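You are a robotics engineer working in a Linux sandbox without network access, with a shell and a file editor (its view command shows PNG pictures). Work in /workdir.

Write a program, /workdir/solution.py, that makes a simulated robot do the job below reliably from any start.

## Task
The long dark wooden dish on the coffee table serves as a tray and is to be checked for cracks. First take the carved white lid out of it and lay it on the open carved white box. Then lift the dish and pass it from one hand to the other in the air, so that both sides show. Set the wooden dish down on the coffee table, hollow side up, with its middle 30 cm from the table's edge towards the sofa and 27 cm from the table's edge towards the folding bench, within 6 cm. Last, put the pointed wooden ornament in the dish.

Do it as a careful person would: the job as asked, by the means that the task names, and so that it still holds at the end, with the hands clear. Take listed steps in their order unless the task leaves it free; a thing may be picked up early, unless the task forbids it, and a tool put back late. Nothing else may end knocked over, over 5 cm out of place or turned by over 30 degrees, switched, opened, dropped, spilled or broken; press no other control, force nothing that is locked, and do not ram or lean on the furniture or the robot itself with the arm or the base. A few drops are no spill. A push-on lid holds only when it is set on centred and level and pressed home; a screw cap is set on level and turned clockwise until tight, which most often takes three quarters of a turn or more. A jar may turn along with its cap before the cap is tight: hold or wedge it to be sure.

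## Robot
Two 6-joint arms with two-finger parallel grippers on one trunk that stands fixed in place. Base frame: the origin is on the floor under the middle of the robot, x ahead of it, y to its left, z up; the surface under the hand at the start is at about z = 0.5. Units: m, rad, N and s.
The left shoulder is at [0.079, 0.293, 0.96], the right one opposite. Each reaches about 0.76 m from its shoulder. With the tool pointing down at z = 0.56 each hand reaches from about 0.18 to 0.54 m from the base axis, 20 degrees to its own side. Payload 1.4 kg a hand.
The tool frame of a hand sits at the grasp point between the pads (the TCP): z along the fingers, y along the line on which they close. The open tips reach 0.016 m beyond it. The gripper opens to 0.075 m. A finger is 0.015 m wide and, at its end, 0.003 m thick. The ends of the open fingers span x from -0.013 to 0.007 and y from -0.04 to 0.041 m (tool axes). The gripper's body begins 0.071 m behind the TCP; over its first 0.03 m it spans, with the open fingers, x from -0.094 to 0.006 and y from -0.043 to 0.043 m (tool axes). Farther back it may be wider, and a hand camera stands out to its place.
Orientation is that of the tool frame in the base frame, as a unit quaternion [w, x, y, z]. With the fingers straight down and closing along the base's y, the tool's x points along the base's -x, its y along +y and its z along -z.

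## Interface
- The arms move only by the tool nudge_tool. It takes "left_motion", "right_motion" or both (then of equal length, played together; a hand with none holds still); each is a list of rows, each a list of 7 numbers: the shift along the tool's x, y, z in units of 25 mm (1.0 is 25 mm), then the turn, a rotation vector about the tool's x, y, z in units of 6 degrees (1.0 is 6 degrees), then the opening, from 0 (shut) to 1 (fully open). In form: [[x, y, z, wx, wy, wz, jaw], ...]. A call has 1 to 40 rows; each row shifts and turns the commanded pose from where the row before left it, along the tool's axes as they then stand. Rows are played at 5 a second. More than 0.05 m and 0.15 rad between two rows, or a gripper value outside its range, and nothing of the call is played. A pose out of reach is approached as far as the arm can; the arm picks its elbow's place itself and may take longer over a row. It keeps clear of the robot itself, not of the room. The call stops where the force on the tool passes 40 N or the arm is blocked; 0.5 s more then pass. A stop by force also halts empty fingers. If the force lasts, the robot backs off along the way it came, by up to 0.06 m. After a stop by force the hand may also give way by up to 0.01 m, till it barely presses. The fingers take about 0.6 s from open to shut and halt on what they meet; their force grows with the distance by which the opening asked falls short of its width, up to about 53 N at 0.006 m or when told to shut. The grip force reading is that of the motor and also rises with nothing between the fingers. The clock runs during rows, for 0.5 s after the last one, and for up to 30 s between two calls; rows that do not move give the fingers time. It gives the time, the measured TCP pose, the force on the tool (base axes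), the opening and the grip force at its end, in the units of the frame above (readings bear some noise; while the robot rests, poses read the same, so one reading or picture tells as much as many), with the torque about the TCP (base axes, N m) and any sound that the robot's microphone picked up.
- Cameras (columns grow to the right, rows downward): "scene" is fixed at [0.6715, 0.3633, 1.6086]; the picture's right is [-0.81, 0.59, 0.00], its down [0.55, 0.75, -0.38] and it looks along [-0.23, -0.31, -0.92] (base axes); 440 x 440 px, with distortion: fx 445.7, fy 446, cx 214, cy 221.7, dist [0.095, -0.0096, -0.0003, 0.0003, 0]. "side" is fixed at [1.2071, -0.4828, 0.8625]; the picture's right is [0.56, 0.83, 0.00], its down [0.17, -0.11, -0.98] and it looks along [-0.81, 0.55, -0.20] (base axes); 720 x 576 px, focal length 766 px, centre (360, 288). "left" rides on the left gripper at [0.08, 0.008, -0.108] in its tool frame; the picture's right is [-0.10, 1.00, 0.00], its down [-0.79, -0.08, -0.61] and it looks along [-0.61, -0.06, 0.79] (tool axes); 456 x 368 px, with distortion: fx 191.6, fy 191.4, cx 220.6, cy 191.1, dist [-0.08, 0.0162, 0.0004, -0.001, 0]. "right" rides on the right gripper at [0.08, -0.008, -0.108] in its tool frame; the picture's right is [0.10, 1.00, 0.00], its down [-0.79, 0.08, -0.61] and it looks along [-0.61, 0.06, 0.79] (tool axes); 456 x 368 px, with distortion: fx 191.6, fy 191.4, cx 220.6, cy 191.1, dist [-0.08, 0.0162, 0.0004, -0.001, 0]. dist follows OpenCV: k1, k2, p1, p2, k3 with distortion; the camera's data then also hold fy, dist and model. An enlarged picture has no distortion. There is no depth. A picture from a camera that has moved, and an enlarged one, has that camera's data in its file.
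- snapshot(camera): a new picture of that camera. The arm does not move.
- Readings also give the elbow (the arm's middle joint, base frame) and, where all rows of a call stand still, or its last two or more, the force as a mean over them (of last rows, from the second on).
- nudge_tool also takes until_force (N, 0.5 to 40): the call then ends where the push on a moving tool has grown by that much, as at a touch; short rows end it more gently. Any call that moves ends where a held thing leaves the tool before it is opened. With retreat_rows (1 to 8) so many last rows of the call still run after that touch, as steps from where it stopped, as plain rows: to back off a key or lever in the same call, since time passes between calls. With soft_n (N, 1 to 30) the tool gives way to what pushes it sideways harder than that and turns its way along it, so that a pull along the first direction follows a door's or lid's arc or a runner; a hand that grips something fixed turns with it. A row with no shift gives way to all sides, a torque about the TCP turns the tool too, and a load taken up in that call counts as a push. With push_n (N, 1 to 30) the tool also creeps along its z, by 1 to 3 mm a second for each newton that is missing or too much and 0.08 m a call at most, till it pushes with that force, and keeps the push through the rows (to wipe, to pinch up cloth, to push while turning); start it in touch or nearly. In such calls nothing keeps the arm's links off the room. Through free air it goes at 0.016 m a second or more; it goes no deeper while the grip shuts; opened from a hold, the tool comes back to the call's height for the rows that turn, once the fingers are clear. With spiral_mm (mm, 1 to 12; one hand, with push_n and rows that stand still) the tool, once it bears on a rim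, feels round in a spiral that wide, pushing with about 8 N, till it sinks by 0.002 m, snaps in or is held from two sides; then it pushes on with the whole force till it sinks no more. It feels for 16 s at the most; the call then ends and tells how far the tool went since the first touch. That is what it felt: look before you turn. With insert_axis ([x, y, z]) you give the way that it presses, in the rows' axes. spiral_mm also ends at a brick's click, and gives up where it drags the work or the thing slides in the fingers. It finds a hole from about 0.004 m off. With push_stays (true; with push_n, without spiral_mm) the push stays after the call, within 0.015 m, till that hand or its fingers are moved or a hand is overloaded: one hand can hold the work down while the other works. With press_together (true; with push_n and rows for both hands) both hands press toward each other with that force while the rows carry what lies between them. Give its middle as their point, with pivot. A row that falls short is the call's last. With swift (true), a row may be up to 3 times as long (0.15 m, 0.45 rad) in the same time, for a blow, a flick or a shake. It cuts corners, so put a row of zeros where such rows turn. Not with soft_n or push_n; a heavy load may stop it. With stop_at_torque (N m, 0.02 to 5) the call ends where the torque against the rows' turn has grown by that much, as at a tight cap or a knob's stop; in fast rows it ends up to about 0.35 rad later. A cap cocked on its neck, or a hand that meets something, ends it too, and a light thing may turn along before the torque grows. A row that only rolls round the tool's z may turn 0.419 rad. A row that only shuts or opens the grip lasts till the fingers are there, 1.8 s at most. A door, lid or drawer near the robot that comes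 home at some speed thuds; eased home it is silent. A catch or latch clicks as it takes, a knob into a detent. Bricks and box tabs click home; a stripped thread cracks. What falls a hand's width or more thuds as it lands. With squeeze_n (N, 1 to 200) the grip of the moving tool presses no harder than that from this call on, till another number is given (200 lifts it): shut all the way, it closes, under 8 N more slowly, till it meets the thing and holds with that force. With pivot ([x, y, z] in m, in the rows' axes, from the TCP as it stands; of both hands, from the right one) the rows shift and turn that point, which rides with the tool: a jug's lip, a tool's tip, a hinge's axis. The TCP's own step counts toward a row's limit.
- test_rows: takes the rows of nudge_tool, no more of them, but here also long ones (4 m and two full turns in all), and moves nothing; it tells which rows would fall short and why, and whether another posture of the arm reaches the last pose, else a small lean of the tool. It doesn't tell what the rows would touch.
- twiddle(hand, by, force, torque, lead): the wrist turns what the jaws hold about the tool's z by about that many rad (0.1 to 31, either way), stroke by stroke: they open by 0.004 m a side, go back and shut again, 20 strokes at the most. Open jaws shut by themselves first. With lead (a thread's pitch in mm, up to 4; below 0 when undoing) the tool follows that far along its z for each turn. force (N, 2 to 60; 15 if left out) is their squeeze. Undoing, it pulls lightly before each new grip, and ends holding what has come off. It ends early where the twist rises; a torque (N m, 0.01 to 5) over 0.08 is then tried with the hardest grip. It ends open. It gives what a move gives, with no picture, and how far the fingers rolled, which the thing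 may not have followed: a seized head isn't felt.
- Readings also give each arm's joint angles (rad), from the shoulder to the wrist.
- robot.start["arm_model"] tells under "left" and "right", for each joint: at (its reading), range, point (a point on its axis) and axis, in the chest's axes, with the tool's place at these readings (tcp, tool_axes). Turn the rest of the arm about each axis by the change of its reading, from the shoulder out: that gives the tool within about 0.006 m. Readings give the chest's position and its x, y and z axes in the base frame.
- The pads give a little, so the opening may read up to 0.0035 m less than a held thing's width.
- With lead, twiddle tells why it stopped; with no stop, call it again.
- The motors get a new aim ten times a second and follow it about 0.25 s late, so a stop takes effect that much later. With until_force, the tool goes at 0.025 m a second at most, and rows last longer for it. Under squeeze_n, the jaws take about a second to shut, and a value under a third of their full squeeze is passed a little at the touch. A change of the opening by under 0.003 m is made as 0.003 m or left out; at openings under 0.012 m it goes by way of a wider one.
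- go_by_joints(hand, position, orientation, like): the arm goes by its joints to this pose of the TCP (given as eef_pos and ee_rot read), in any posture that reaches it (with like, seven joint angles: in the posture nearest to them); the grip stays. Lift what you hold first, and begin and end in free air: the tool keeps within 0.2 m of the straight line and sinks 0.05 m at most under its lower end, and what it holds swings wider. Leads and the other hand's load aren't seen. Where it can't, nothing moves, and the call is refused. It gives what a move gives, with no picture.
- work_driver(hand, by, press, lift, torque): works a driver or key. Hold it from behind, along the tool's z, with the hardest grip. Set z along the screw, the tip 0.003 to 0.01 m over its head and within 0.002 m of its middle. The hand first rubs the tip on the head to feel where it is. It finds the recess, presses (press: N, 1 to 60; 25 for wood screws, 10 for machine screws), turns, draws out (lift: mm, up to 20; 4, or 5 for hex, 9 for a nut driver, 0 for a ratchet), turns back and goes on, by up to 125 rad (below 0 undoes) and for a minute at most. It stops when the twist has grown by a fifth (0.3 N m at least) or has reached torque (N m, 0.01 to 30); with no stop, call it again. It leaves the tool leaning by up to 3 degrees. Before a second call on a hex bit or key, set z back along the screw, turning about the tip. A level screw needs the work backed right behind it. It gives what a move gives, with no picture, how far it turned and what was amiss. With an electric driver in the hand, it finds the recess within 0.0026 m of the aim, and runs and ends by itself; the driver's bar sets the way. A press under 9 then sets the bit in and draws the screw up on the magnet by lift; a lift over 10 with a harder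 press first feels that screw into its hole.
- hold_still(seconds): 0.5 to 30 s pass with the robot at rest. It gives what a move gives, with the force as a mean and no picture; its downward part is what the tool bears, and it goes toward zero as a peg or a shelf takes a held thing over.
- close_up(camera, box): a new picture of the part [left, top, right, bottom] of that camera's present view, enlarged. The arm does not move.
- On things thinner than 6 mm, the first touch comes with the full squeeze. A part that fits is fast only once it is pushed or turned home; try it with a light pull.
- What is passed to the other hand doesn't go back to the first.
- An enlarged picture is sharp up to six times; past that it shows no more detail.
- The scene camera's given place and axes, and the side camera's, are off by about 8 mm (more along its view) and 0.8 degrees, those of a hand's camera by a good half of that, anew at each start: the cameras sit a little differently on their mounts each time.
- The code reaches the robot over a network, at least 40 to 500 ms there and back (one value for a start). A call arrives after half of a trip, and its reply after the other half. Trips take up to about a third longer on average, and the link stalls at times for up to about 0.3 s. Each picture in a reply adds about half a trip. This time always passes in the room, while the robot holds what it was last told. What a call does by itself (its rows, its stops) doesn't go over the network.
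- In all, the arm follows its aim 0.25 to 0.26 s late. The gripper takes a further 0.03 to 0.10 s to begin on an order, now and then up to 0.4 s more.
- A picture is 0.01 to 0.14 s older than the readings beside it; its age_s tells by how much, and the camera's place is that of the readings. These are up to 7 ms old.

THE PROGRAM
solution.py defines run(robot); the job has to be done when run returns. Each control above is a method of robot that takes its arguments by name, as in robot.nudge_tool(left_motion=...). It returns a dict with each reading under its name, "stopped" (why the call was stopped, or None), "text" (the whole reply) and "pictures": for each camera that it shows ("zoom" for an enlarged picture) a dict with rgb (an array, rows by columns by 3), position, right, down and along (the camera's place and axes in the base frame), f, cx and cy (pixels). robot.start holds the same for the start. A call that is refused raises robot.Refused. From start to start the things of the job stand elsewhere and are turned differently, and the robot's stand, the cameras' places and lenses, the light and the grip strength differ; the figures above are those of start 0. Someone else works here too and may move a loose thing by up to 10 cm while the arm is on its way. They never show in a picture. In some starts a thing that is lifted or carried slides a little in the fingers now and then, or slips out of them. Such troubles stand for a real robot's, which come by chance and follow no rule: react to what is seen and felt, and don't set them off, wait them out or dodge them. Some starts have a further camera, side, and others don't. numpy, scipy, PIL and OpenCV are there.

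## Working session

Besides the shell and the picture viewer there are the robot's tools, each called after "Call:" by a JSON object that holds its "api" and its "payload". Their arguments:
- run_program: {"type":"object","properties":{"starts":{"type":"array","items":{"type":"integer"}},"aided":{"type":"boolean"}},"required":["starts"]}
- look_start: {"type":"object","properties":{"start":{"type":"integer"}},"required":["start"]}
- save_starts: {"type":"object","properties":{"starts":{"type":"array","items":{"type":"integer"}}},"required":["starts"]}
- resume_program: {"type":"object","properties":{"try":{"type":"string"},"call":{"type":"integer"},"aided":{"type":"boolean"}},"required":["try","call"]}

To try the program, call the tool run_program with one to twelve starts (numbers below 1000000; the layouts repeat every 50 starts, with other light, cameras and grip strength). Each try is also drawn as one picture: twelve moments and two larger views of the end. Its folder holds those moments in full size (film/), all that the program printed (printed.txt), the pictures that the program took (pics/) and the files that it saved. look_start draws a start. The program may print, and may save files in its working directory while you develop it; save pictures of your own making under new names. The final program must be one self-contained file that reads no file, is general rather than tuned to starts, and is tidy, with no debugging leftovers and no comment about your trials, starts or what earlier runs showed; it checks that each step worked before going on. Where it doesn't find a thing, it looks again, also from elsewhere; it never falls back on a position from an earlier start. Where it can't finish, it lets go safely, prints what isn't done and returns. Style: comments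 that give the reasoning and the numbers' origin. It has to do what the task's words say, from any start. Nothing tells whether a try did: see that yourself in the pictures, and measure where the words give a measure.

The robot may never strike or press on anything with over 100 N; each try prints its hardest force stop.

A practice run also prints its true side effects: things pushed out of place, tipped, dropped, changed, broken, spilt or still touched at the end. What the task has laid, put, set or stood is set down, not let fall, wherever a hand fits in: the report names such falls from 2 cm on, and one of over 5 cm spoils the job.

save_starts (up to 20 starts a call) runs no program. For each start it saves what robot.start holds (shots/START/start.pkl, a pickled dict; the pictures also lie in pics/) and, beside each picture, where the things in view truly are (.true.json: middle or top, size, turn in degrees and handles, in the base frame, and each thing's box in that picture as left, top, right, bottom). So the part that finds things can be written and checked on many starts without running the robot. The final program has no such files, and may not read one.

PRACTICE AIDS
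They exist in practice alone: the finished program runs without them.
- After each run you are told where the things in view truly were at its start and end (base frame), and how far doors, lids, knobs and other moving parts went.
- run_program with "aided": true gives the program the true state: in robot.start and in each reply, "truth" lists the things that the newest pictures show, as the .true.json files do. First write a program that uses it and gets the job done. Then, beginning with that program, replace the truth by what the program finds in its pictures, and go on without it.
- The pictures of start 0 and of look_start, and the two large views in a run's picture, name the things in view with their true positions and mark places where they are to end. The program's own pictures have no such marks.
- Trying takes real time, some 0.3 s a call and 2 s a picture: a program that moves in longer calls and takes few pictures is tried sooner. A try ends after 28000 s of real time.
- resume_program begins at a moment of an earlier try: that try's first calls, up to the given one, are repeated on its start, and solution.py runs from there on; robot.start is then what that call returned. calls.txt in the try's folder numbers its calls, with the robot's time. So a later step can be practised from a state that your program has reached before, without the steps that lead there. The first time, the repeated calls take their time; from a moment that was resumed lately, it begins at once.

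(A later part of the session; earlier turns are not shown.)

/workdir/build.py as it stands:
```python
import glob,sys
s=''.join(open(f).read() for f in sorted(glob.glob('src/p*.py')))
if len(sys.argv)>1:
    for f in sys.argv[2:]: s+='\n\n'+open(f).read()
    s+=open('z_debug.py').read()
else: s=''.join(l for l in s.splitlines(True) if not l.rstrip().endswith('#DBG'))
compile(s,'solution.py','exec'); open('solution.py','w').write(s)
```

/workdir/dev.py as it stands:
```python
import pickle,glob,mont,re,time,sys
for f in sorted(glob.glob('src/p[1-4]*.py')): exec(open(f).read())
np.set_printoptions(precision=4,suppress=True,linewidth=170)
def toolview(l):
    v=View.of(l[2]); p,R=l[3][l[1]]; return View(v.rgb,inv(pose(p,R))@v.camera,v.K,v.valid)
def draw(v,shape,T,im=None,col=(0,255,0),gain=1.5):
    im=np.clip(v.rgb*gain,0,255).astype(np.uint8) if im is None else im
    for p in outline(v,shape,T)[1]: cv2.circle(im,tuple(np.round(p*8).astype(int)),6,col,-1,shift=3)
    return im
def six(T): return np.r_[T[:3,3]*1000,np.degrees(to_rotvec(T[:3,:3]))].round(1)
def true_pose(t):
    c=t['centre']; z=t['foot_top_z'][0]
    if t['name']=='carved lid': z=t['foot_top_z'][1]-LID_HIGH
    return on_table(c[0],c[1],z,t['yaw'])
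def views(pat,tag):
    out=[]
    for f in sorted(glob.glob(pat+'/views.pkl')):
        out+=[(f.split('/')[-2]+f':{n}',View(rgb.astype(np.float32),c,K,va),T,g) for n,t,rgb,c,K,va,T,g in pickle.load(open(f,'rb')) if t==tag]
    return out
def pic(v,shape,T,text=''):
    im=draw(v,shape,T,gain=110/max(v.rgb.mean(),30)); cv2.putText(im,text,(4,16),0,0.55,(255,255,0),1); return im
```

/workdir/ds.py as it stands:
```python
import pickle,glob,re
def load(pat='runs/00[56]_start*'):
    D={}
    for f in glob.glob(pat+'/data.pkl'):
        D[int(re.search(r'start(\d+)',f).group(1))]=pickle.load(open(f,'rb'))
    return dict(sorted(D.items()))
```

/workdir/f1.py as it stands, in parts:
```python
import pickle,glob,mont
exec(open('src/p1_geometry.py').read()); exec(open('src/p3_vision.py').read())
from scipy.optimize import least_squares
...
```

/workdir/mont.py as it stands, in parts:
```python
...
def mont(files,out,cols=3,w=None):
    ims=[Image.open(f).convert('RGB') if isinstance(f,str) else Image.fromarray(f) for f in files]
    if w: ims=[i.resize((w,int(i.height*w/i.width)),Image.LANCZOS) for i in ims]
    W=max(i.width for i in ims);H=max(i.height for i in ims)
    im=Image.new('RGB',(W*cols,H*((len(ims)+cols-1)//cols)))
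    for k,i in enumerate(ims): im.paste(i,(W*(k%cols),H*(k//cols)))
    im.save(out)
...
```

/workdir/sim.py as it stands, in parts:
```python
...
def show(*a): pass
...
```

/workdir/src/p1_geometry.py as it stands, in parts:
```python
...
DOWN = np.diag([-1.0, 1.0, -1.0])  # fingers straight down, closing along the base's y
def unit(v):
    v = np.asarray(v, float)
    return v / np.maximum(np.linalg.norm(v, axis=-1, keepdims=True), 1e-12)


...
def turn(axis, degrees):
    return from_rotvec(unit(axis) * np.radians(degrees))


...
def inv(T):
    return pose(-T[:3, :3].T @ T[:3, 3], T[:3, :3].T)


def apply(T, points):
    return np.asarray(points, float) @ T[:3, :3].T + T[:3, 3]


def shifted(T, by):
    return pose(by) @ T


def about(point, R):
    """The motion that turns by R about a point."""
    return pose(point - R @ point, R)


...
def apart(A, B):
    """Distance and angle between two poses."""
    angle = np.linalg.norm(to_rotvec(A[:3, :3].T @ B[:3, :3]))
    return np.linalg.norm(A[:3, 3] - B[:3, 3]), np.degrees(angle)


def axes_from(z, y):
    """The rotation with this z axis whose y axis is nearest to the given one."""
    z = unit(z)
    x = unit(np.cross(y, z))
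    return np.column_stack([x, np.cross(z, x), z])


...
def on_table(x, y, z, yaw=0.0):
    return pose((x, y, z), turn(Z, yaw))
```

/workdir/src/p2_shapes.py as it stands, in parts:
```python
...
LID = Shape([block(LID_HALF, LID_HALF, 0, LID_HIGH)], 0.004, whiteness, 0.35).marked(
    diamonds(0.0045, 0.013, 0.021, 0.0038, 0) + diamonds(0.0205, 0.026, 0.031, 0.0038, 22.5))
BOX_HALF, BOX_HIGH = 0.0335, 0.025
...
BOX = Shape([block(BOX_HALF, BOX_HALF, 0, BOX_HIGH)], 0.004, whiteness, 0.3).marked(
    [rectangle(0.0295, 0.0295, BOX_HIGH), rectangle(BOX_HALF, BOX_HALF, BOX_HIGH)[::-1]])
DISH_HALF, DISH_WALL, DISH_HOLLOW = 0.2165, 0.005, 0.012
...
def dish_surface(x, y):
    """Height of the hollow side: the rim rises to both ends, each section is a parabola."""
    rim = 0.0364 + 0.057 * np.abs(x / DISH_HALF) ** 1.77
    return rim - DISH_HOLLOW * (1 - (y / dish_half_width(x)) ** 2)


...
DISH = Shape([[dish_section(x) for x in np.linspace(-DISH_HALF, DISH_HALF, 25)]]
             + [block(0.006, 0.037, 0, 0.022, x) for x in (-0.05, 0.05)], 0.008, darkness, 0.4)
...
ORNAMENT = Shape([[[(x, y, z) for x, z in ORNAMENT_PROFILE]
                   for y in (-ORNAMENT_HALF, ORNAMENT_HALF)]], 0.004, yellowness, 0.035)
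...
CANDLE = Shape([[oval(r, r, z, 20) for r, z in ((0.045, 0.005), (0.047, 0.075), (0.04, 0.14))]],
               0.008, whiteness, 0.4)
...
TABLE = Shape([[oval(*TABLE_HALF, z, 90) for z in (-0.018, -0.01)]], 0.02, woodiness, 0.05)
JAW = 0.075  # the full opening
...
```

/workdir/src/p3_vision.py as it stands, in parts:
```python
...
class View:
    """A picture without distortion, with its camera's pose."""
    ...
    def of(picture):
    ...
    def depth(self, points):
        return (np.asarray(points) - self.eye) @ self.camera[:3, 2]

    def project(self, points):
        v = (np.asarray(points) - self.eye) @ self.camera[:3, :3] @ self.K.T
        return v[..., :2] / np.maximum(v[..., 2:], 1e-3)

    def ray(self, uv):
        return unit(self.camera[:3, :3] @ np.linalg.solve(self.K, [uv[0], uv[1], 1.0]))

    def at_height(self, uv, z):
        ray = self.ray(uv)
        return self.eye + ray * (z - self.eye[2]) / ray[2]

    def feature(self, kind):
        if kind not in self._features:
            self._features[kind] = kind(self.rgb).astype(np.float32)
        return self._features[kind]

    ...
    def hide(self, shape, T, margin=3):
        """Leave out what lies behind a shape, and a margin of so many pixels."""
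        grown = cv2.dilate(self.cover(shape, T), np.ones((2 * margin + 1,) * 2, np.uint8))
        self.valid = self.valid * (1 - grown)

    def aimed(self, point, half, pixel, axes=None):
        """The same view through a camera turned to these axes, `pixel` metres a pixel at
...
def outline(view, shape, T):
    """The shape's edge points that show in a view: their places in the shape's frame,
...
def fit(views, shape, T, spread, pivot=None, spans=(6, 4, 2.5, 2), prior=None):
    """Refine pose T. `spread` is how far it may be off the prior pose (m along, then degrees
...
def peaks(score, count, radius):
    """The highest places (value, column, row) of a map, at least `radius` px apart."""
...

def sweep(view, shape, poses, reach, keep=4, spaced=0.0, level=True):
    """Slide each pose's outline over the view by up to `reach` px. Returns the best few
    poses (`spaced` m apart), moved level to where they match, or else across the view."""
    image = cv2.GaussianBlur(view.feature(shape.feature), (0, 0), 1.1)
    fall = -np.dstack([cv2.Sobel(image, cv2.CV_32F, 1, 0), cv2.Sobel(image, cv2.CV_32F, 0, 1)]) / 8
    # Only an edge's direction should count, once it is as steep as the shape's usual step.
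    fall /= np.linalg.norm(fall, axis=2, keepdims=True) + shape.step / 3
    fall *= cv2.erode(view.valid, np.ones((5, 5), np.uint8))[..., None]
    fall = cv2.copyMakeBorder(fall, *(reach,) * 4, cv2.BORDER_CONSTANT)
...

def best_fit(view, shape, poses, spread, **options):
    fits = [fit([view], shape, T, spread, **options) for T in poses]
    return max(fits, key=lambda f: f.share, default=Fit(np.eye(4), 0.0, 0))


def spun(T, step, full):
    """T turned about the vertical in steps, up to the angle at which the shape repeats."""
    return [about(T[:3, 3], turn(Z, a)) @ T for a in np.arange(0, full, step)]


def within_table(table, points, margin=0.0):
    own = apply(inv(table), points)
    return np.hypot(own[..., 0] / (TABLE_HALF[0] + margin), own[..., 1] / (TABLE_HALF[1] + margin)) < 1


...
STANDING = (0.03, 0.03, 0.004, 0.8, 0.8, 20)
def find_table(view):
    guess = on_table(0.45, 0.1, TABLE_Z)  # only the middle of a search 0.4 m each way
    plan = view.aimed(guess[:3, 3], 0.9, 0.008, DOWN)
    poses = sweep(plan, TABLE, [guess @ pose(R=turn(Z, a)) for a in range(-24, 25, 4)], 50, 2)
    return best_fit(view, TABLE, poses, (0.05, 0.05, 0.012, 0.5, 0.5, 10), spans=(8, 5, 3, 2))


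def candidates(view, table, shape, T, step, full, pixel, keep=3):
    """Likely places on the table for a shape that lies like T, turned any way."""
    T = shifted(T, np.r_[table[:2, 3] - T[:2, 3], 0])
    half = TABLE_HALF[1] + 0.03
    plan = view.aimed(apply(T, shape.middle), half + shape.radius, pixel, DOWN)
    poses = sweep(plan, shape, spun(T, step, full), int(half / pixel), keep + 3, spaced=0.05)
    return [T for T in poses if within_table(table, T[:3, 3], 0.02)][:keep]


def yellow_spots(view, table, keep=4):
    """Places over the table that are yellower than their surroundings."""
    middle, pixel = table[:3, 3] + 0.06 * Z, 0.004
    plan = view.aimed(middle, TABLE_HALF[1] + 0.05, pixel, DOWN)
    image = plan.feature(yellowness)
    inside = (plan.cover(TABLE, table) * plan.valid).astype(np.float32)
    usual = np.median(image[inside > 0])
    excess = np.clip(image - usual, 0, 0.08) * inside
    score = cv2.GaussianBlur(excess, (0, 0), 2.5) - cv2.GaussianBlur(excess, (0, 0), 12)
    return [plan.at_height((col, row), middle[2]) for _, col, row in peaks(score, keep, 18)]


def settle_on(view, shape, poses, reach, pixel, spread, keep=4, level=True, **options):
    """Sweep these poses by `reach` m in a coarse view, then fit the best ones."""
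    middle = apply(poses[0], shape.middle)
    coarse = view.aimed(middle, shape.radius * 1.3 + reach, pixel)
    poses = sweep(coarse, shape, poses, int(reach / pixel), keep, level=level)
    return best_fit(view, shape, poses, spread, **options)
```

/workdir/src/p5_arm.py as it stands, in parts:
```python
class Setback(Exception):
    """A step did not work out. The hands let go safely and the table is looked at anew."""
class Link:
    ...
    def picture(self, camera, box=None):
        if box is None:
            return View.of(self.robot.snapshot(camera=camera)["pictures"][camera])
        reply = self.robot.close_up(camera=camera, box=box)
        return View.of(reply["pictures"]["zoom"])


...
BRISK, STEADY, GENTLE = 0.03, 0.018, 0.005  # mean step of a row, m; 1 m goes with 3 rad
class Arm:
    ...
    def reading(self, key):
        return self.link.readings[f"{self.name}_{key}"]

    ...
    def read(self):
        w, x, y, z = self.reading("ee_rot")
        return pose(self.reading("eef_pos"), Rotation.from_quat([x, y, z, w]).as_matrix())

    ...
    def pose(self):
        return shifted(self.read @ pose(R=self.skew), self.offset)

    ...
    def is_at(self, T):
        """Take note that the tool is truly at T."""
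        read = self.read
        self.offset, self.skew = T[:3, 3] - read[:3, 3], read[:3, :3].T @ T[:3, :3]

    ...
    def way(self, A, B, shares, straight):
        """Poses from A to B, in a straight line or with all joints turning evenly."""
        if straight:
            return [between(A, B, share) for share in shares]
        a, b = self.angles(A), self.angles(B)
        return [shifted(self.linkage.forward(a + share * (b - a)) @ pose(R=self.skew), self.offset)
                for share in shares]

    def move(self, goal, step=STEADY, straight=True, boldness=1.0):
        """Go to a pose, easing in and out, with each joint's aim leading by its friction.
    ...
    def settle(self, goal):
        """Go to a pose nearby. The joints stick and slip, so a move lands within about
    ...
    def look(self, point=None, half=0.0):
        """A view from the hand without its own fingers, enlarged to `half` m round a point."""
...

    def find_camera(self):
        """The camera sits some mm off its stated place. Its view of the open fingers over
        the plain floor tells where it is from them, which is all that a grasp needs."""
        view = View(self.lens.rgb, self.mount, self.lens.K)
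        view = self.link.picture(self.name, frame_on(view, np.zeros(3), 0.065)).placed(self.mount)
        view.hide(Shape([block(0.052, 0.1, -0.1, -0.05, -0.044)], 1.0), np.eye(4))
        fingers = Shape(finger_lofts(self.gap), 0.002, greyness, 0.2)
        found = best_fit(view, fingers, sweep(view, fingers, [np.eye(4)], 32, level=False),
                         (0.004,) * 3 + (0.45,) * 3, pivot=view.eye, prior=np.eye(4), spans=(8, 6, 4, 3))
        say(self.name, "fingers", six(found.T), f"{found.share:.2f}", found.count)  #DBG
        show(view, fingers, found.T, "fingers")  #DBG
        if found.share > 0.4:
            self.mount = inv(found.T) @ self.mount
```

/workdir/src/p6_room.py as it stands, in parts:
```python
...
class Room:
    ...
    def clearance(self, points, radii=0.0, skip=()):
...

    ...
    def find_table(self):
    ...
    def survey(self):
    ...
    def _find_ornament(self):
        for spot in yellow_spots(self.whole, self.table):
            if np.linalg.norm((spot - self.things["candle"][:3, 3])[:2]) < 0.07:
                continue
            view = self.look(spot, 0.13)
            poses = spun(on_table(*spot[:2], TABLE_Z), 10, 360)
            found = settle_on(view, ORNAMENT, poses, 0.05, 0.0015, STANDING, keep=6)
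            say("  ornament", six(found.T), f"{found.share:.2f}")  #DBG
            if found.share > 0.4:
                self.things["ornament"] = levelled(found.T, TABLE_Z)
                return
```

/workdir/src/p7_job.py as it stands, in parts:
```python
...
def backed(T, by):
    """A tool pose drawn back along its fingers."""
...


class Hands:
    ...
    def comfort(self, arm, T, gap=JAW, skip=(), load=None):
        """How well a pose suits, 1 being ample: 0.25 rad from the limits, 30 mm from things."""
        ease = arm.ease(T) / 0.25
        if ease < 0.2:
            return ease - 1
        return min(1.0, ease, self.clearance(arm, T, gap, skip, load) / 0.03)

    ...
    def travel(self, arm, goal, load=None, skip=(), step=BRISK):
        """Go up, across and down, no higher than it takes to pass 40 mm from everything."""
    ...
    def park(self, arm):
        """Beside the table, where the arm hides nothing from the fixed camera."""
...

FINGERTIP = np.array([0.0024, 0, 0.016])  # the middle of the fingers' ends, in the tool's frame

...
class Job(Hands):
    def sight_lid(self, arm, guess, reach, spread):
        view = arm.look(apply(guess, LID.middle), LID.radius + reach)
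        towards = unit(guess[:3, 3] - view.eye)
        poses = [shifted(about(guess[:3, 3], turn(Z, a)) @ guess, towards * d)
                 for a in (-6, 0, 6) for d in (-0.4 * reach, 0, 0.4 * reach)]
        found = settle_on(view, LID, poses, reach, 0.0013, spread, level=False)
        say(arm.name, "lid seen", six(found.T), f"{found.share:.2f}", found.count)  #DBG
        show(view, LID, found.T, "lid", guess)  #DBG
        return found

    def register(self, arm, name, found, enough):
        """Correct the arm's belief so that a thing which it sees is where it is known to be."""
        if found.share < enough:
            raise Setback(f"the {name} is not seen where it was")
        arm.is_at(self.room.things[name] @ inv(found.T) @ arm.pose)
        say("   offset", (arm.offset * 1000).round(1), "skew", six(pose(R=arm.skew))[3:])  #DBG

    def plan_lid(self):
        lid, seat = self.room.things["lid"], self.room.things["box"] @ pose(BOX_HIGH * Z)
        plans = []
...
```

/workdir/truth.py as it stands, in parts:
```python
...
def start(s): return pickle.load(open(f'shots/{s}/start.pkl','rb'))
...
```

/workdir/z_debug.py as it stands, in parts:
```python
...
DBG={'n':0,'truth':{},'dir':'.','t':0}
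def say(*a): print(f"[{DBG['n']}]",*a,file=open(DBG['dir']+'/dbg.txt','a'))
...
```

View /workdir/v/a.png

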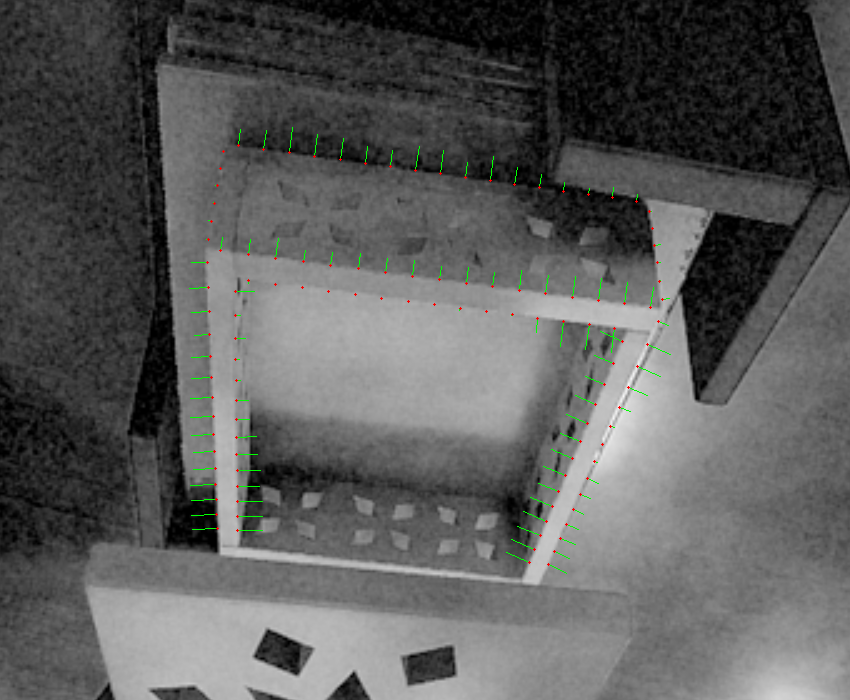

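```bash
cd /workdir; python - <<'EOF'
s=open('src/p3_vision.py').read()
a=s.index('def sweep('); b=s.index('def best_fit(')
s=s[:a]+'''def sweep(view, shape, poses, reach, keep=4, spaced=(0.005, 8), level=True):
    """Slide each pose's outline over the view by up to `reach` px. Returns the best few
    poses (`spaced` m or degrees apart), moved level to their match, or else across the view."""
    image = cv2.GaussianBlur(view.feature(shape.feature), (0, 0), 1.1)
    fall = -np.dstack([cv2.Sobel(image, cv2.CV_32F, 1, 0), cv2.Sobel(image, cv2.CV_32F, 0, 1)]) / 8
    # Only an edge's direction should count, once it is as steep as the shape's usual step.
    fall /= np.linalg.norm(fall, axis=2, keepdims=True) + shape.step / 3
    valid = cv2.erode(view.valid, np.ones((3, 3), np.uint8)).astype(np.float32)
    fall, valid = (cv2.copyMakeBorder(a, *(reach,) * 4, cv2.BORDER_CONSTANT)
                   for a in (fall * valid[..., None], valid))
    whole = View(view.rgb, view.camera, view.K)
    found = []
    for T in poses:
        _, uv, normal = outline(whole, shape, T)
        if len(uv) < 8:
            continue
        uv = np.round(uv).astype(int)
        (left, top), (right, bottom) = uv.min(axis=0), uv.max(axis=0)
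        template = np.zeros((bottom - top + 1, right - left + 1, 2), np.float32)
        np.add.at(template, (uv[:, 1] - top, uv[:, 0] - left), normal / len(uv))
        window = np.s_[top:bottom + 2 * reach + 1, left:right + 2 * reach + 1]
        score = cv2.matchTemplate(fall[window], template, cv2.TM_CCORR)
        # A match that is partly hidden is judged by the part that shows, down to a half.
        shown = cv2.matchTemplate(valid[window], np.linalg.norm(template, axis=2), cv2.TM_CCORR)
        middle = apply(T, shape.middle)
        radius = int(spaced[0] * view.K[0, 0] / view.depth(middle)) + 1
        for value, col, row in peaks(score / np.maximum(shown, 0.5), min(keep, 4), radius):
            there = view.project(middle) + (col - reach, row - reach)
            if level:
                place = view.at_height(there, middle[2])
            else:
                place = view.eye + view.ray(there) * np.linalg.norm(middle - view.eye)
            found.append((value, shifted(T, place - middle)))
    best = []
    for _, T in sorted(found, key=lambda f: -f[0]):
        if len(best) < keep and all(np.any(np.greater(apart(T, other), spaced)) for other in best):
            best.append(T)
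    return best


'''+s[b:]
s=s.replace("keep + 3, spaced=0.05)","keep + 3, (0.05, 360))")
open('src/p3_vision.py','w').write(s)
EOF
cat > t7.py <<'EOF'
from dev import *
ims=[]
for n,v,T,g in views('rp','box'):
    t0=time.time(); towards=unit(g[:3,3]-v.eye)
    poses=[shifted(about(g[:3,3],turn(Z,a))@g,towards*d) for a in (-4,0,4) for d in np.linspace(-0.018,0.018,5)]
    coarse = v.aimed(apply(g,BOX.middle), BOX.radius * 1.3 + 0.03, 0.0009)
    for T in sweep(coarse,BOX,poses,33,12,level=False):
        f=fit([v],BOX,T,(0.005,)*3+(2,)*3); print(six(T),six(f.T),round(f.share,2),f.count)
    print(time.time()-t0)
EOF
python t7.py; python t2.py
```

```text
[441.2 105.7 554.7   0.    0.   11.6] [439.8 104.5 554.3   0.1   1.5  10.6] 0.46 107
[441.5 102.3 528.8   0.    0.   11.6] [440.  101.3 530.9   0.3  -0.1  10.6] 0.74 149
[458.1 105.1 532.2   0.    0.   11.6] [456.7 104.5 530.5   0.3   0.8  10.8] 0.61 123
[446.8 103.2 533.7   0.    0.    7.6] [449.8 102.9 530.9  -0.3   0.6  10.6] 0.52 134
[436.2 102.3 536.4   0.    0.   11.6] [435.4 101.8 539.7   1.1  -2.1  11.2] 0.58 140
[446.6 105.9 547.1   0.    0.   11.6] [442.6 104.3 549.2  -0.3   3.3  10.5] 0.45 110
[431.4 102.3 544.5   0.    0.   11.6] [432.9 102.1 544.2   1.5  -2.9  11.4] 0.5 137
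[451.9 105.9 539.4   0.    0.   11.6] [450.7 104.7 539.5   0.8  -0.1  11. ] 0.44 117
[453.7  93.9 513.2   0.    0.   11.6] [450.3  94.3 514.3  -0.2   2.7  10.2] 0.43 208
[454.  104.6 528.2   0.    0.   11.6] [450.4 102.9 530.9  -0.9   0.7  10.8] 0.52 131
[461.7 104.4 535.6   0.    0.    7.6] [460.9 105.  530.4  -0.4   1.9  10.5] 0.57 117
[468.4 106.4 529.9   0.    0.    7.6] [465.8 105.8 530.9  -0.5  -0.9  10.5] 0.45 107
0.18833589553833008
[413.8  90.6 525.6   0.    0.   11.6] [414.1  90.1 523.5  -2.3   0.3  11.4] 0.46 169
[420.8  90.5 531.2   0.    0.    7.6] [420.9  90.6 528.7   2.5   0.8  10.6] 0.56 138
[432.  100.2 544.7   0.    0.   15.6] [431.6  99.1 545.8   0.1  -0.3  16.2] 0.29 92
[444.4  86.3 502.9   0.    0.   11.6] [447.8  88.1 502.3   0.4  -2.2  11.9] 0.44 145
[427.6  97.8 539.4   0.    0.   15.6] [428.   97.5 538.    1.    2.2  16.9] 0.17 110
[430.1  94.1 528.1   0.    0.    7.6] [429.8  95.2 529.2  -0.4  -2.1  11.6] 0.48 125
[423.   95.4 534.4   0.    0.   15.6] [423.3  95.2 535.3   0.3  -0.9  16.9] 0.22 122
[425.7  93.5 524.1   0.    0.    7.6] [423.8  92.8 523.    0.4   1.5  11.1] 0.56 143
[426.7  93.3 537.2   0.    0.    7.6] [425.3  92.3 535.3  -1.1   2.4  10.4] 0.41 119
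[434.6  92.  531.8   0.    0.    7.6] [437.1  93.2 528.8   0.8  -0.4  10.7] 0.43 115
[439.4  94.9 524.5   0.    0.    7.6] [441.2  96.2 522.7   0.4   0.2  11. ] 0.46 116
[436.   85.6 496.    0.    0.   15.6] [432.1  84.  499.9  -1.4   2.3  11.1] 0.33 208
0.18830037117004395
 1 tab  -11,  -4,-12,  -0 0.59 | dish #0   -5,   3, -8,   1 0.83 |  lid #0   -3,   2,-12,   1 0.96 |  box #0   -7,   2,-11,   1 0.96 | ndle #0   -7,   1,-11,  35 0.79 | orn [0]   -7,   5,-12,   2 0.69 1.0s
 3 tab    2, -17,  5,  -2 0.64 | dish #0    8, -11, 10,  -0 0.82 |  lid #0    8, -11,  7,   0 0.96 |  box #0    8,  -9,  7,  -0 0.94 | ndle #0    7,  -8,  7,  34 0.85 | orn [0]    9,  -9,  3,   1 0.79 0.9s
 4 tab  -14, -22, 11,  -2 0.68 | dish #0   -9, -20, 10,   1 0.91 |  lid #0   -8, -21,  9,   1 0.95 |  box #0  -10, -21,  7,   0 0.96 | ndle #0  -11, -20, 13,  21 0.70 | orn [0]  -11, -22,  6,   0 0.63 0.9s
 8 tab  -10, -21, -4,  -2 0.70 | dish #0   -2, -18, -2,   0 0.92 |  lid #0   -2, -19, -2,   0 0.92 |  box #0   -2, -18, -2,  -0 0.95 | ndle #0   -3, -17, -0,  12 0.82 | orn [0]    0, -17, -5,   2 0.58 0.9s
11 tab    9, -18,-11,  -3 0.52 | dish #0    6, -15, -6,   0 0.86 |  lid #0    7, -15,-10,   0 0.94 |  box #0    6, -14, -9,  -0 0.92 | ndle #0    6, -15,-10,  35 0.81 | orn [0]   10, -15,-12,   3 0.52 0.9s
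12 tab    6,  11,  4,  -2 0.65 | dish #0    6,   9,  4,   0 0.90 |  lid #0    6,   9,  4,   0 0.97 |  box #0    6,   9,  5,   0 0.94 | ndle #0    7,  10,  5,  11 0.76 | orn [1, 2]    4,  12,  2,  -1 0.77 0.9s
18 tab  -10, -20, -3,  -1 0.68 | dish #0   -3, -13,  2,   0 0.74 |  lid #0   -3, -14, -2,   0 0.97 |  box #0   -3, -13, -2,   0 0.91 | ndle #0   -2, -12, -0,  29 0.88 | orn [0]   -2, -12, -4,  -0 0.47 0.9s
20 tab   14,  -8, -3,  -2 0.85 | dish #0   12,  -4, -8,   0 0.87 |  lid #0   12,  -5, -7,   1 0.97 |  box #0   14,  -9, -7,   0 0.90 | ndle MISS | orn [] 0.8s
21 tab   17,  -8,-18,  -3 0.67 | dish #0    8,  -8,-19,  -1 0.81 |  lid #0    8,  -8,-20,  -1 0.98 |  box #0   11,  -7,-20,  -1 0.97 | ndle #0   11,  -4,-16,  35 0.86 | orn [0]   14,  -9,-22,  -1 0.81 0.9s
24 tab   12, -11,  6,  -3 0.57 | dish #0    1, -15, 14,  -0 0.87 |  lid #0    3, -15,  8,  -0 0.92 |  box #0    4, -13, 10,  -0 0.94 | ndle #0    1, -12,  7,  27 0.67 | orn [0]    8, -10,  3,   2 0.65 0.9s
27 tab    9,  13, 10,  -3 0.70 | dish #0   12,  11, -2,   1 0.87 |  lid #0   12,  13,  7,   1 0.94 |  box #0   11,   9,  3,   0 0.90 | ndle #0   13,  12, 11,  26 0.89 | orn [0]    9,  10,  4,   1 0.68 0.9s
30 tab  -11, -23,  1,  -2 0.69 | dish #0    1, -18,  6,   0 0.84 |  lid #0    1, -19,  3,   1 0.92 |  box #0   -1, -19,  3,   0 0.94 | ndle #0   -5, -15,  2,  31 0.78 | orn [0]   -1, -15, -2,  -1 0.73 0.9s
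13 tab    7,   6, -7,  -4 0.68 | dish #0   -0,   2,-15,  -1 0.82 |  lid #0    1,   4, -7,  -1 0.84 |  box #0    5,   1, -6,  -1 0.83 | ndle #0    5,   9, -5,  37 0.86 | orn [0] 0.6s
14 tab    9,  -8, -3,  -3 0.68 | dish #0    4,  -9, -3,  -0 0.91 |  lid #0    4,  -9, -3,   0 0.97 |  box #0    4,  -8, -2,   0 0.90 | ndle #0    6,  -6, -1,  28 0.87 | orn [0] 0.6s
 2 tab  -12,   8, 14,  -3 0.75 | dish #0  -16,   4, 10,  -0 0.81 |  lid #0  -15,   5, 14,   0 0.93 |  box #0  -15,   4, 14,  -0 0.83 | ndle #0  -14,   7, 14, -41 0.64 | orn [0] 0.6s
25 tab   -9,  11, 11,  -3 0.75 | dish #0   -2,   9,  9,  -0 0.84 |  lid #0   -2,   9, 11,  -0 0.98 |  box #0   -1,  11, 12,  -0 0.88 | ndle #0   -1,  12, 12,  23 0.83 | orn [0] 0.6s
35 tab   18,  -3, -7,   1 0.57 | dish #0   22,  -4, -6,   1 0.90 |  lid #0   22,  -5, -7,   1 0.69 |  box #0   18,  -5, -6,  -0 0.85 | ndle #0   16,  -5, -5,  12 0.74 | orn [0] 0.6s
36 tab   -0,  -1, 10,  -4 0.54 | dish #0   -3,   0,  9,   0 0.76 |  lid #0   -2,   1, 10,   1 0.98 |  box #0   -4,   0, 11,   0 0.92 | ndle #0   -7,  -0, 12,  40 0.84 | orn [0] 0.6s
 5 tab  -23,   1,-11,  -2 0.63 | dish #0  -18,   2,-12,  -1 0.88 |  lid #0  -17,   2,-11,  -0 0.97 |  box #0  -15,   4,-11,  -1 0.88 | ndle #0  -13,   5,-10,  38 0.85 | orn [0] 0.6s
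 6 tab   -5,   5, -7,  -1 0.62 | dish #0   -3,   3, -5,  -0 0.93 |  lid #0   -3,   3, -6,  -0 0.94 |  box #0   -2,   5, -6,   0 0.87 | ndle #0   -2,   7, -4,  35 0.82 | orn [0] 0.6s
 7 tab  -26,  -9,  9,  -3 0.65 | dish #0  -19,  -8,  7,  -1 0.84 |  lid #0  -18,  -8, 10,  -0 0.82 |  box #0  -17,  -7, 10,  -1 0.85 | ndle #0  -18,  -7, 10,  41 0.81 | orn [0] 0.6s
 9 tab    0,  25, -8,  -1 0.63 | dish #0    0,  19,-10,  -1 0.90 |  lid #0    1,  19, -7,  -0 0.73 |  box #0    1,  22, -7,   0 0.81 | ndle #0   -3,  16, -8,  31 0.77 | orn [0] 0.6s
```

```bash
cd /workdir; cat > t9.py <<'EOF'
from dev import *
import ds
D=ds.load(); ims=[]
for s in (20,21,24):
    P,T=D[s]; v=View.of(P['scene']); tb=find_table(v).T; print(v.eye)
    c=true_pose(T['jar candle']); o=true_pose(T['wooden ornament'])
    ims.append(pic(v,TABLE,tb))
    n=v.aimed(c[:3,3]+0.07*Z,0.15,0.0007); ims.append(pic(n,CANDLE,c))
    for C in candidates(v,tb,CANDLE,on_table(0,0,tb[2,3]),90,90,0.004,6):
        f=fit([v],CANDLE,C,STANDING,spans=(3,2,2)); print(s,(f.T[:3,3]-c[:3,3]).round(3),round(f.share,2))
    print([(p-o[:3,3])[:2].round(2) for p in yellow_spots(v,tb)])
mont.mont(ims[::2]+ims[1::2],'v/a.png',3)
EOF
python t9.py
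```

```text
[ 0.8241 -0.6224  1.1952]
20 [ 0.379  0.359 -0.003] 0.14
20 [ 0.11   0.123 -0.001] 0.36
20 [ 0.186  0.222 -0.002] 0.27
20 [ 0.022 -0.019  0.003] 0.83
[array([-0.06, -0.31]), array([-0.01,  0.05]), array([ 0.04, -0.08]), array([-0.02, -0.37])]
[0.6006 0.1512 1.6479]
21 [ 0.011 -0.004 -0.016] 0.86
21 [ 0.051  0.13  -0.019] 0.64
21 [ 0.12  -0.106 -0.018] 0.17
[array([ 0.01, -0.01]), array([-0.22, -0.48]), array([-0.37,  0.04]), array([-0.24, -0.24])]
[ 0.1079 -0.146   1.6106]
24 [ 0.001 -0.012  0.007] 0.67
24 [ 0.094 -0.118  0.006] 0.26
24 [0.372 0.133 0.006] 0.31
[array([ 0.01, -0.  ]), array([-0.04, -0.45]), array([-0.05, -0.23]), array([-0.19, -0.26])]
```

View /workdir/v/a.png

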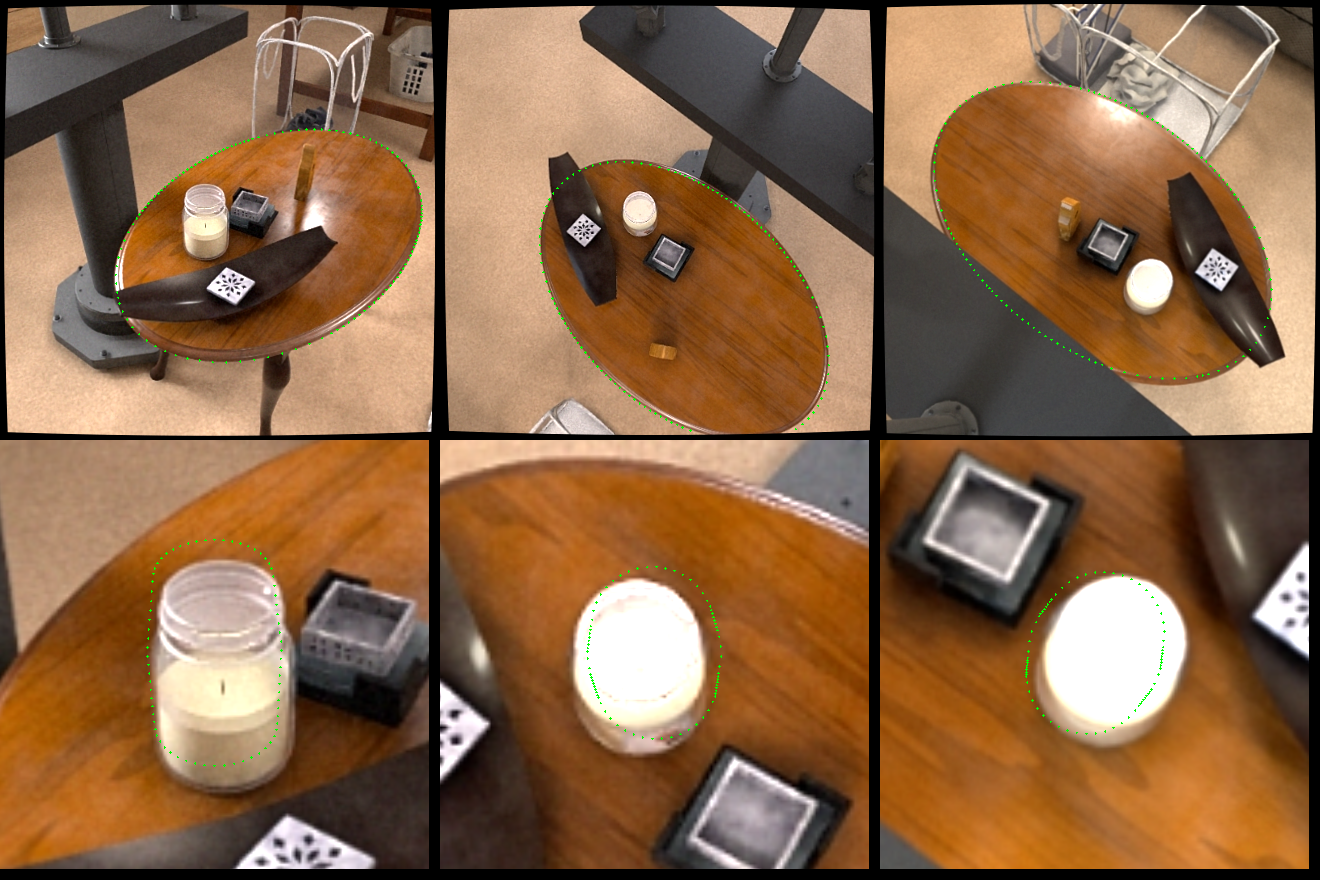

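```bash
cd /workdir; python - <<'EOF'
s=open('src/p3_vision.py').read()
s=s.replace('''def sweep(view, shape, poses, reach, keep=4, spaced=(0.005, 8), level=True):
    """Slide each pose's outline over the view by up to `reach` px. Returns the best few
    poses (`spaced` m or degrees apart), moved level to their match, or else across the view."""''','''def sweep(view, shape, poses, reach, spaced=0.005, level=True):
    """Slide each pose's outline over the view by up to `reach` px. Returns scores and poses
    of matches `spaced` m apart: moved level to the match, or else across the view."""''')
s=s.replace("int(spaced[0] * view","int(spaced * view").replace("min(keep, 4), radius)","3, radius)")
s=s.replace('''    best = []
    for _, T in sorted(found, key=lambda f: -f[0]):
        if len(best) < keep and all(np.any(np.greater(apart(T, other), spaced)) for other in best):
            best.append(T)
    return best
''','''    return found


def distinct(matches, keep, spaced=(0.005, 8)):
    """The poses of the best few matches that differ by so many m or degrees."""
    best = []
    for _, T in sorted(matches, key=lambda match: -match[0]):
        if len(best) < keep and all(np.any(np.greater(apart(T, other), spaced)) for other in best):
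            best.append(T)
    return best
''')
s=s.replace("poses = sweep(plan, TABLE, [guess @ pose(R=turn(Z, a)) for a in range(-24, 25, 4)], 50, 2)","poses = distinct(sweep(plan, TABLE, [guess @ pose(R=turn(Z, a)) for a in range(-24, 25, 4)], 50), 3)")
a=s.index('def candidates('); b=s.index('def yellow_spots')
s=s[:a]+'''def candidates(view, table, shape, T, step, full, pixel, keep=3):
    """Likely places on the table for a shape that lies like T, turned any way. A tall thing
    looks different from place to place, so the top is searched in six tiles."""
    matches, reach = [], 0.18
    for x, y in product((-0.15, 0.15), (-0.31, 0, 0.31)):
        there = shifted(T, np.r_[apply(table, (x, y, 0))[:2] - T[:2, 3], 0])
        if view.depth(there[:3, 3]) > 0.1 and view.eye[2] > there[2, 3] + 0.15:
            plan = view.aimed(apply(there, shape.middle), reach + 1.5 * shape.radius, pixel, DOWN)
            matches += sweep(plan, shape, spun(there, step, full), int(reach / pixel), 0.05)
    matches = [match for match in matches if within_table(table, match[1][:3, 3], 0.02)]
    return distinct(matches, keep, (0.05, 360))


'''+s[b:]
s=s.replace("poses = sweep(coarse, shape, poses, int(reach / pixel), keep, level=level)","poses = distinct(sweep(coarse, shape, poses, int(reach / pixel), level=level), keep)")
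open('src/p3_vision.py','w').write(s)
s=open('src/p5_arm.py').read()
s=s.replace('''        found = best_fit(view, fingers, sweep(view, fingers, [np.eye(4)], 32, level=False),
                         (0.004,) * 3 + (0.45,) * 3, pivot=view.eye, prior=np.eye(4), spans=(8, 6, 4, 3))''','''        poses = distinct(sweep(view, fingers, [np.eye(4)], 32, 0.002, level=False), 3, (0.002, 8))
        found = best_fit(view, fingers, poses, (0.004,) * 3 + (0.45,) * 3,
                         pivot=view.eye, prior=np.eye(4), spans=(8, 6, 4, 3))''')
open('src/p5_arm.py','w').write(s)
s=open('src/p6_room.py').read()
s=s.replace("settle_on(view, ORNAMENT, poses, 0.05, 0.0015, STANDING, keep=6)","settle_on(view, ORNAMENT, poses, 0.07, 0.0015, STANDING, keep=8)")
open('src/p6_room.py','w').write(s)

s=open('src/p7_job.py').read()
s=s.replace('''        """How well a pose suits, 1 being ample: 0.25 rad from the limits, 30 mm from things."""
        ease = arm.ease(T) / 0.25
        if ease < 0.2:
            return ease - 1
        return min(1.0, ease, self.clearance(arm, T, gap, skip, load) / 0.03)''','''        """How well a pose suits: 1 is ample, 0.4 rad from the limits and 20 mm from things,
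        and below 0 won't do. In the last 10 mm of its stretch an arm is erratic."""
        ease = (arm.ease(T) - 0.1) / 0.3
        return ease if ease < 0 else min(1.0, ease, self.clearance(arm, T, gap, skip, load) / 0.02)''')
a=s.index('FINGERTIP =')
s=s[:a].rstrip()+'''

    def sight(self, arm, shape, guess, reach, slack, load=None):
        """Find a shape with a hand's camera, within `reach` m and `slack` degrees of a guess."""
        middle = apply(guess, shape.middle)
        view = arm.look(middle, shape.radius + reach)
        if load is not None:
            view.hide(load[0], arm.pose @ load[1], 4)
        towards = unit(middle - view.eye)
        poses = [shifted(about(middle, turn(Z, angle)) @ guess, towards * depth)
                 for angle in (-slack, 0, slack) for depth in np.linspace(-0.6, 0.6, 5) * reach]
        found = settle_on(view, shape, poses, reach, max(0.0009, shape.radius / 80),
                          (reach / 4,) * 3 + (slack * 0.7,) * 3, keep=10, level=False)
        say(arm.name, "sees", six(found.T @ inv(guess))[3:], ((found.T - guess)[:3, 3] * 1000).round(1), f"{found.share:.2f}", found.count)  #DBG
        show(view, shape, found.T, {id(LID): "lid", id(BOX): "box", id(DISH): "dish"}.get(id(shape), "ornament"), guess)  #DBG
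        return found

    def register(self, arm, name, found, enough):
        """Correct the arm's belief so that a thing which it sees is where it is known to be."""
        if found.share < enough:
            raise Setback(f"the {name} is not seen where it was")
        arm.is_at(self.room.things[name] @ inv(found.T) @ arm.pose)
        say("   offset", (arm.offset * 1000).round(1), "skew", six(pose(R=arm.skew))[3:])  #DBG
'''
open('src/p7_hands.py','w').write(s)
EOF
rm src/p7_job.py
cat > src/p8_job.py <<'EOF'


FINGERTIP = np.array([0.0024, 0, 0.016])  # the middle of the fingers' ends, in the tool's frame
PAD = np.array([-0.005, 0, -0.002])  # the middle of the pads' last 35 mm


def lid_grip(quarter, tilt):
    """The tool in the lid's frame: across two edges, leaning about the line of closing, its
    tips 3 mm under the plate, which is half the way to the dish's floor."""
    R = turn(Z, 90 * quarter) @ turn(Y, -tilt) @ DOWN
    return pose(-0.003 * Z - R @ FINGERTIP, R)


def dish_grip(x, y, bearing, flip):
    """The tool in the dish's frame: one finger on the wall at (x, y) and one under it, both
    pointing along a bearing. `flip` tells which finger is on top."""
    slopes = [(dish_surface(x + a, y + b) - dish_surface(x - a, y - b)) / 2e-4 for a, b in 1e-4 * np.eye(2)]
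    along = turn(Z, bearing) @ X
    R = axes_from(along + Z * (along[:2] @ slopes), flip * np.array([-slopes[0], -slopes[1], 1]))
    return pose((x, y, dish_surface(x, y) - DISH_WALL / 2) - R @ PAD, R)


class Job(Hands):

    def plan_lid(self):
        lid, seat = self.room.things["lid"], self.room.things["box"] @ pose(BOX_HIGH * Z)
        plans = []
        for arm, quarter, tilt in product((self.right, self.left), range(4), range(0, 46, 3)):
            grip = lid_grip(quarter, tilt)
            pick = min(self.comfort(arm, shifted(lid @ grip, up * Z), skip=("dish", "table")) for up in (0, 0.08))
            for spin in range(4 if pick > 0 else 0):
                place = seat @ pose(R=turn(Z, 90 * spin))
                put = min(self.comfort(arm, shifted(place @ grip, up * Z), skip=("box",)) for up in (0, 0.07))
                plans.append((min(pick, put) - abs(tilt - 20) / 300, arm, grip, spin, quarter, tilt))
        best = max(plans, key=lambda plan: plan[0], default=(-1,))
        if best[0] < 0:
            raise Setback("no hand reaches both lid and box")
        say("lid plan", best[1].name, best[0], best[3:])  #DBG
        return best[1:4]

    def lay_lid(self):
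        things = self.room.things
        arm, grip, spin = self.plan_lid()
        grasp = things["lid"] @ grip
        arm.grip(JAW)
        self.travel(arm, shifted(grasp, 0.08 * Z))
        self.register(arm, "lid", self.sight(arm, LID, things["lid"], 0.05, 6), 0.6)
        arm.move(shifted(grasp, 0.025 * Z))
        self.register(arm, "lid", self.sight(arm, LID, things["lid"], 0.015, 3), 0.6)
        arm.settle(shifted(grasp, 0.014 * Z))
        arm.move(grasp, GENTLE, boldness=0.9)
        say("at grasp", six(inv(grasp) @ arm.pose))  #DBG
        arm.grip(0)
        say("gap", arm.gap, arm.reading("grip_force"))  #DBG
        arm.move(shifted(grasp, 0.04 * Z), GENTLE)
        held = inv(arm.pose) @ self.sight(arm, LID, arm.pose @ inv(grip), 0.012, 3).T
        seat = things["box"] @ pose(BOX_HIGH * Z, turn(Z, 90 * spin))
        self.travel(arm, shifted(seat @ inv(held), 0.07 * Z), apply(held, LID.corners))
        self.register(arm, "box", self.sight(arm, BOX, things["box"], 0.025, 3, (LID, held)), 0.45)
        arm.move(shifted(seat @ inv(held), 0.04 * Z))
        self.register(arm, "box", self.sight(arm, BOX, things["box"], 0.004, 1.5, (LID, held)), 0.45)
        held = inv(arm.pose) @ self.sight(arm, LID, arm.pose @ held, 0.012, 3).T
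        arm.settle(shifted(seat @ inv(held), 0.009 * Z))
        arm.move(shifted(seat @ inv(held), -0.002 * Z), GENTLE, boldness=0.9)
        say("at seat", six(inv(seat) @ arm.pose @ held))  #DBG
        arm.grip(JAW)
        arm.move(shifted(arm.pose, 0.04 * Z), GENTLE)
        self.sight(arm, LID, seat, 0.015, 4)

EOF
cat > e5.py <<'EOF'
def side(job,p,half,tag):
    v=job.link.picture('side'if 'side' in job.link.robot.start['pictures'] else 'scene'); show(v.aimed(p,half,half/350),DISH,pose((0,0,-9)),tag)
def run(robot):
    job = Job(robot)
    for arm in (job.left, job.right):
        job.park(arm)
        arm.find_camera()
    job.room.survey()
    job.lay_lid()
    arm=job.right; D=job.room.things['dish']; g=dish_grip(-0.2,0,0,1); G=D@g
    say('comfort',job.comfort(arm,G,0.04,('dish',)),job.comfort(arm,backed(G,0.07),0.04))
    arm.grip(0.045)
    job.travel(arm,backed(G,0.08))
    job.register(arm,'dish',job.sight(arm,DISH,D,0.03,4),0.3)
    arm.move(backed(G,0.045))
    job.register(arm,'dish',job.sight(arm,DISH,D,0.01,2),0.3)
    arm.move(G,GENTLE); arm.grip(0); say('gap',arm.gap,arm.reading('wrist_force'),arm.reading('wrist_torque'))
    side(job,D[:3,3]+0.05*Z,0.3,'side')
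    arm.move(shifted(G,0.05*Z),GENTLE); say('gap',arm.gap,arm.reading('wrist_force'),arm.reading('wrist_torque'),six(inv(shifted(G,0.05*Z))@arm.pose))
    side(job,D[:3,3]+0.1*Z,0.3,'side')
    job.sight(arm,DISH,arm.pose@inv(g),0.02,6)
    arm.move(shifted(G,0.2*Z)); say('gap',arm.gap,arm.reading('wrist_force'),arm.reading('wrist_torque'))
    side(job,D[:3,3]+0.22*Z,0.3,'side')
    job.sight(arm,DISH,arm.pose@inv(g),0.02,6)
EOF
python build.py dev e5.py; python t2.py | grep -E "^20|MISS|\[\]"
```

```text
20 tab   14,  -8, -3,  -2 0.85 | dish #0   12,  -4, -8,   0 0.87 |  lid #0   12,  -5, -7,   1 0.97 |  box #0   14,  -9, -7,   0 0.90 | ndle #0   22, -21,  4,  29 0.85 | orn [] 1.6s
```

Call:
{"api": "run_program", "payload": {"starts": [0]}}

```text
start 0: the program ran to its end; ended at 31 s after 23 calls; force stops 0; side effects: none; picture: runs/013_start0/film.png
truly, at the start (base frame, m): carved lid middle [0.545, -0.125, 0.535], turned -90.0 degrees; carved box middle [0.445, 0.101, 0.541], turned -79.0 degrees; wooden dish middle [0.545, -0.125, 0.546], turned -120.0 degrees; coffee table top [0.47, 0.38, 0.5], turned -90.0 degrees; wooden ornament middle [0.682, 0.157, 0.571], turned 158.0 degrees; glass lid middle [0.414, -0.03, 0.628], turned -90.0 degrees; jar candle middle [0.414, -0.03, 0.562], turned 148.0 degrees; glass coaster middle [0.447, 0.101, 0.526], turned -80.0 degrees; glass coaster middle [0.447, 0.102, 0.521], turned -81.0 degrees; glass coaster middle [0.447, 0.101, 0.516], turned -80.0 degrees; glass coaster middle [0.447, 0.102, 0.511], turned -82.0 degrees; coaster stand middle [0.447, 0.102, 0.523], turned -81.0 degrees
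truly, at the end (base frame, m): carved lid middle [0.533, -0.127, 0.535], turned -88.0 degrees; carved box middle [0.445, 0.101, 0.541], turned -79.0 degrees; wooden dish middle [0.545, -0.125, 0.546], turned -120.0 degrees; coffee table top [0.47, 0.38, 0.5], turned -90.0 degrees; wooden ornament middle [0.682, 0.157, 0.571], turned 158.0 degrees; glass lid middle [0.414, -0.03, 0.628], turned -90.0 degrees; jar candle middle [0.414, -0.03, 0.562], turned 148.0 degrees; glass coaster middle [0.447, 0.101, 0.526], turned -80.0 degrees; glass coaster middle [0.447, 0.102, 0.521], turned -81.0 degrees; glass coaster middle [0.447, 0.101, 0.516], turned -80.0 degrees; glass coaster middle [0.447, 0.102, 0.511], turned -82.0 degrees; coaster stand middle [0.447, 0.102, 0.523], turned -81.0 degrees
```

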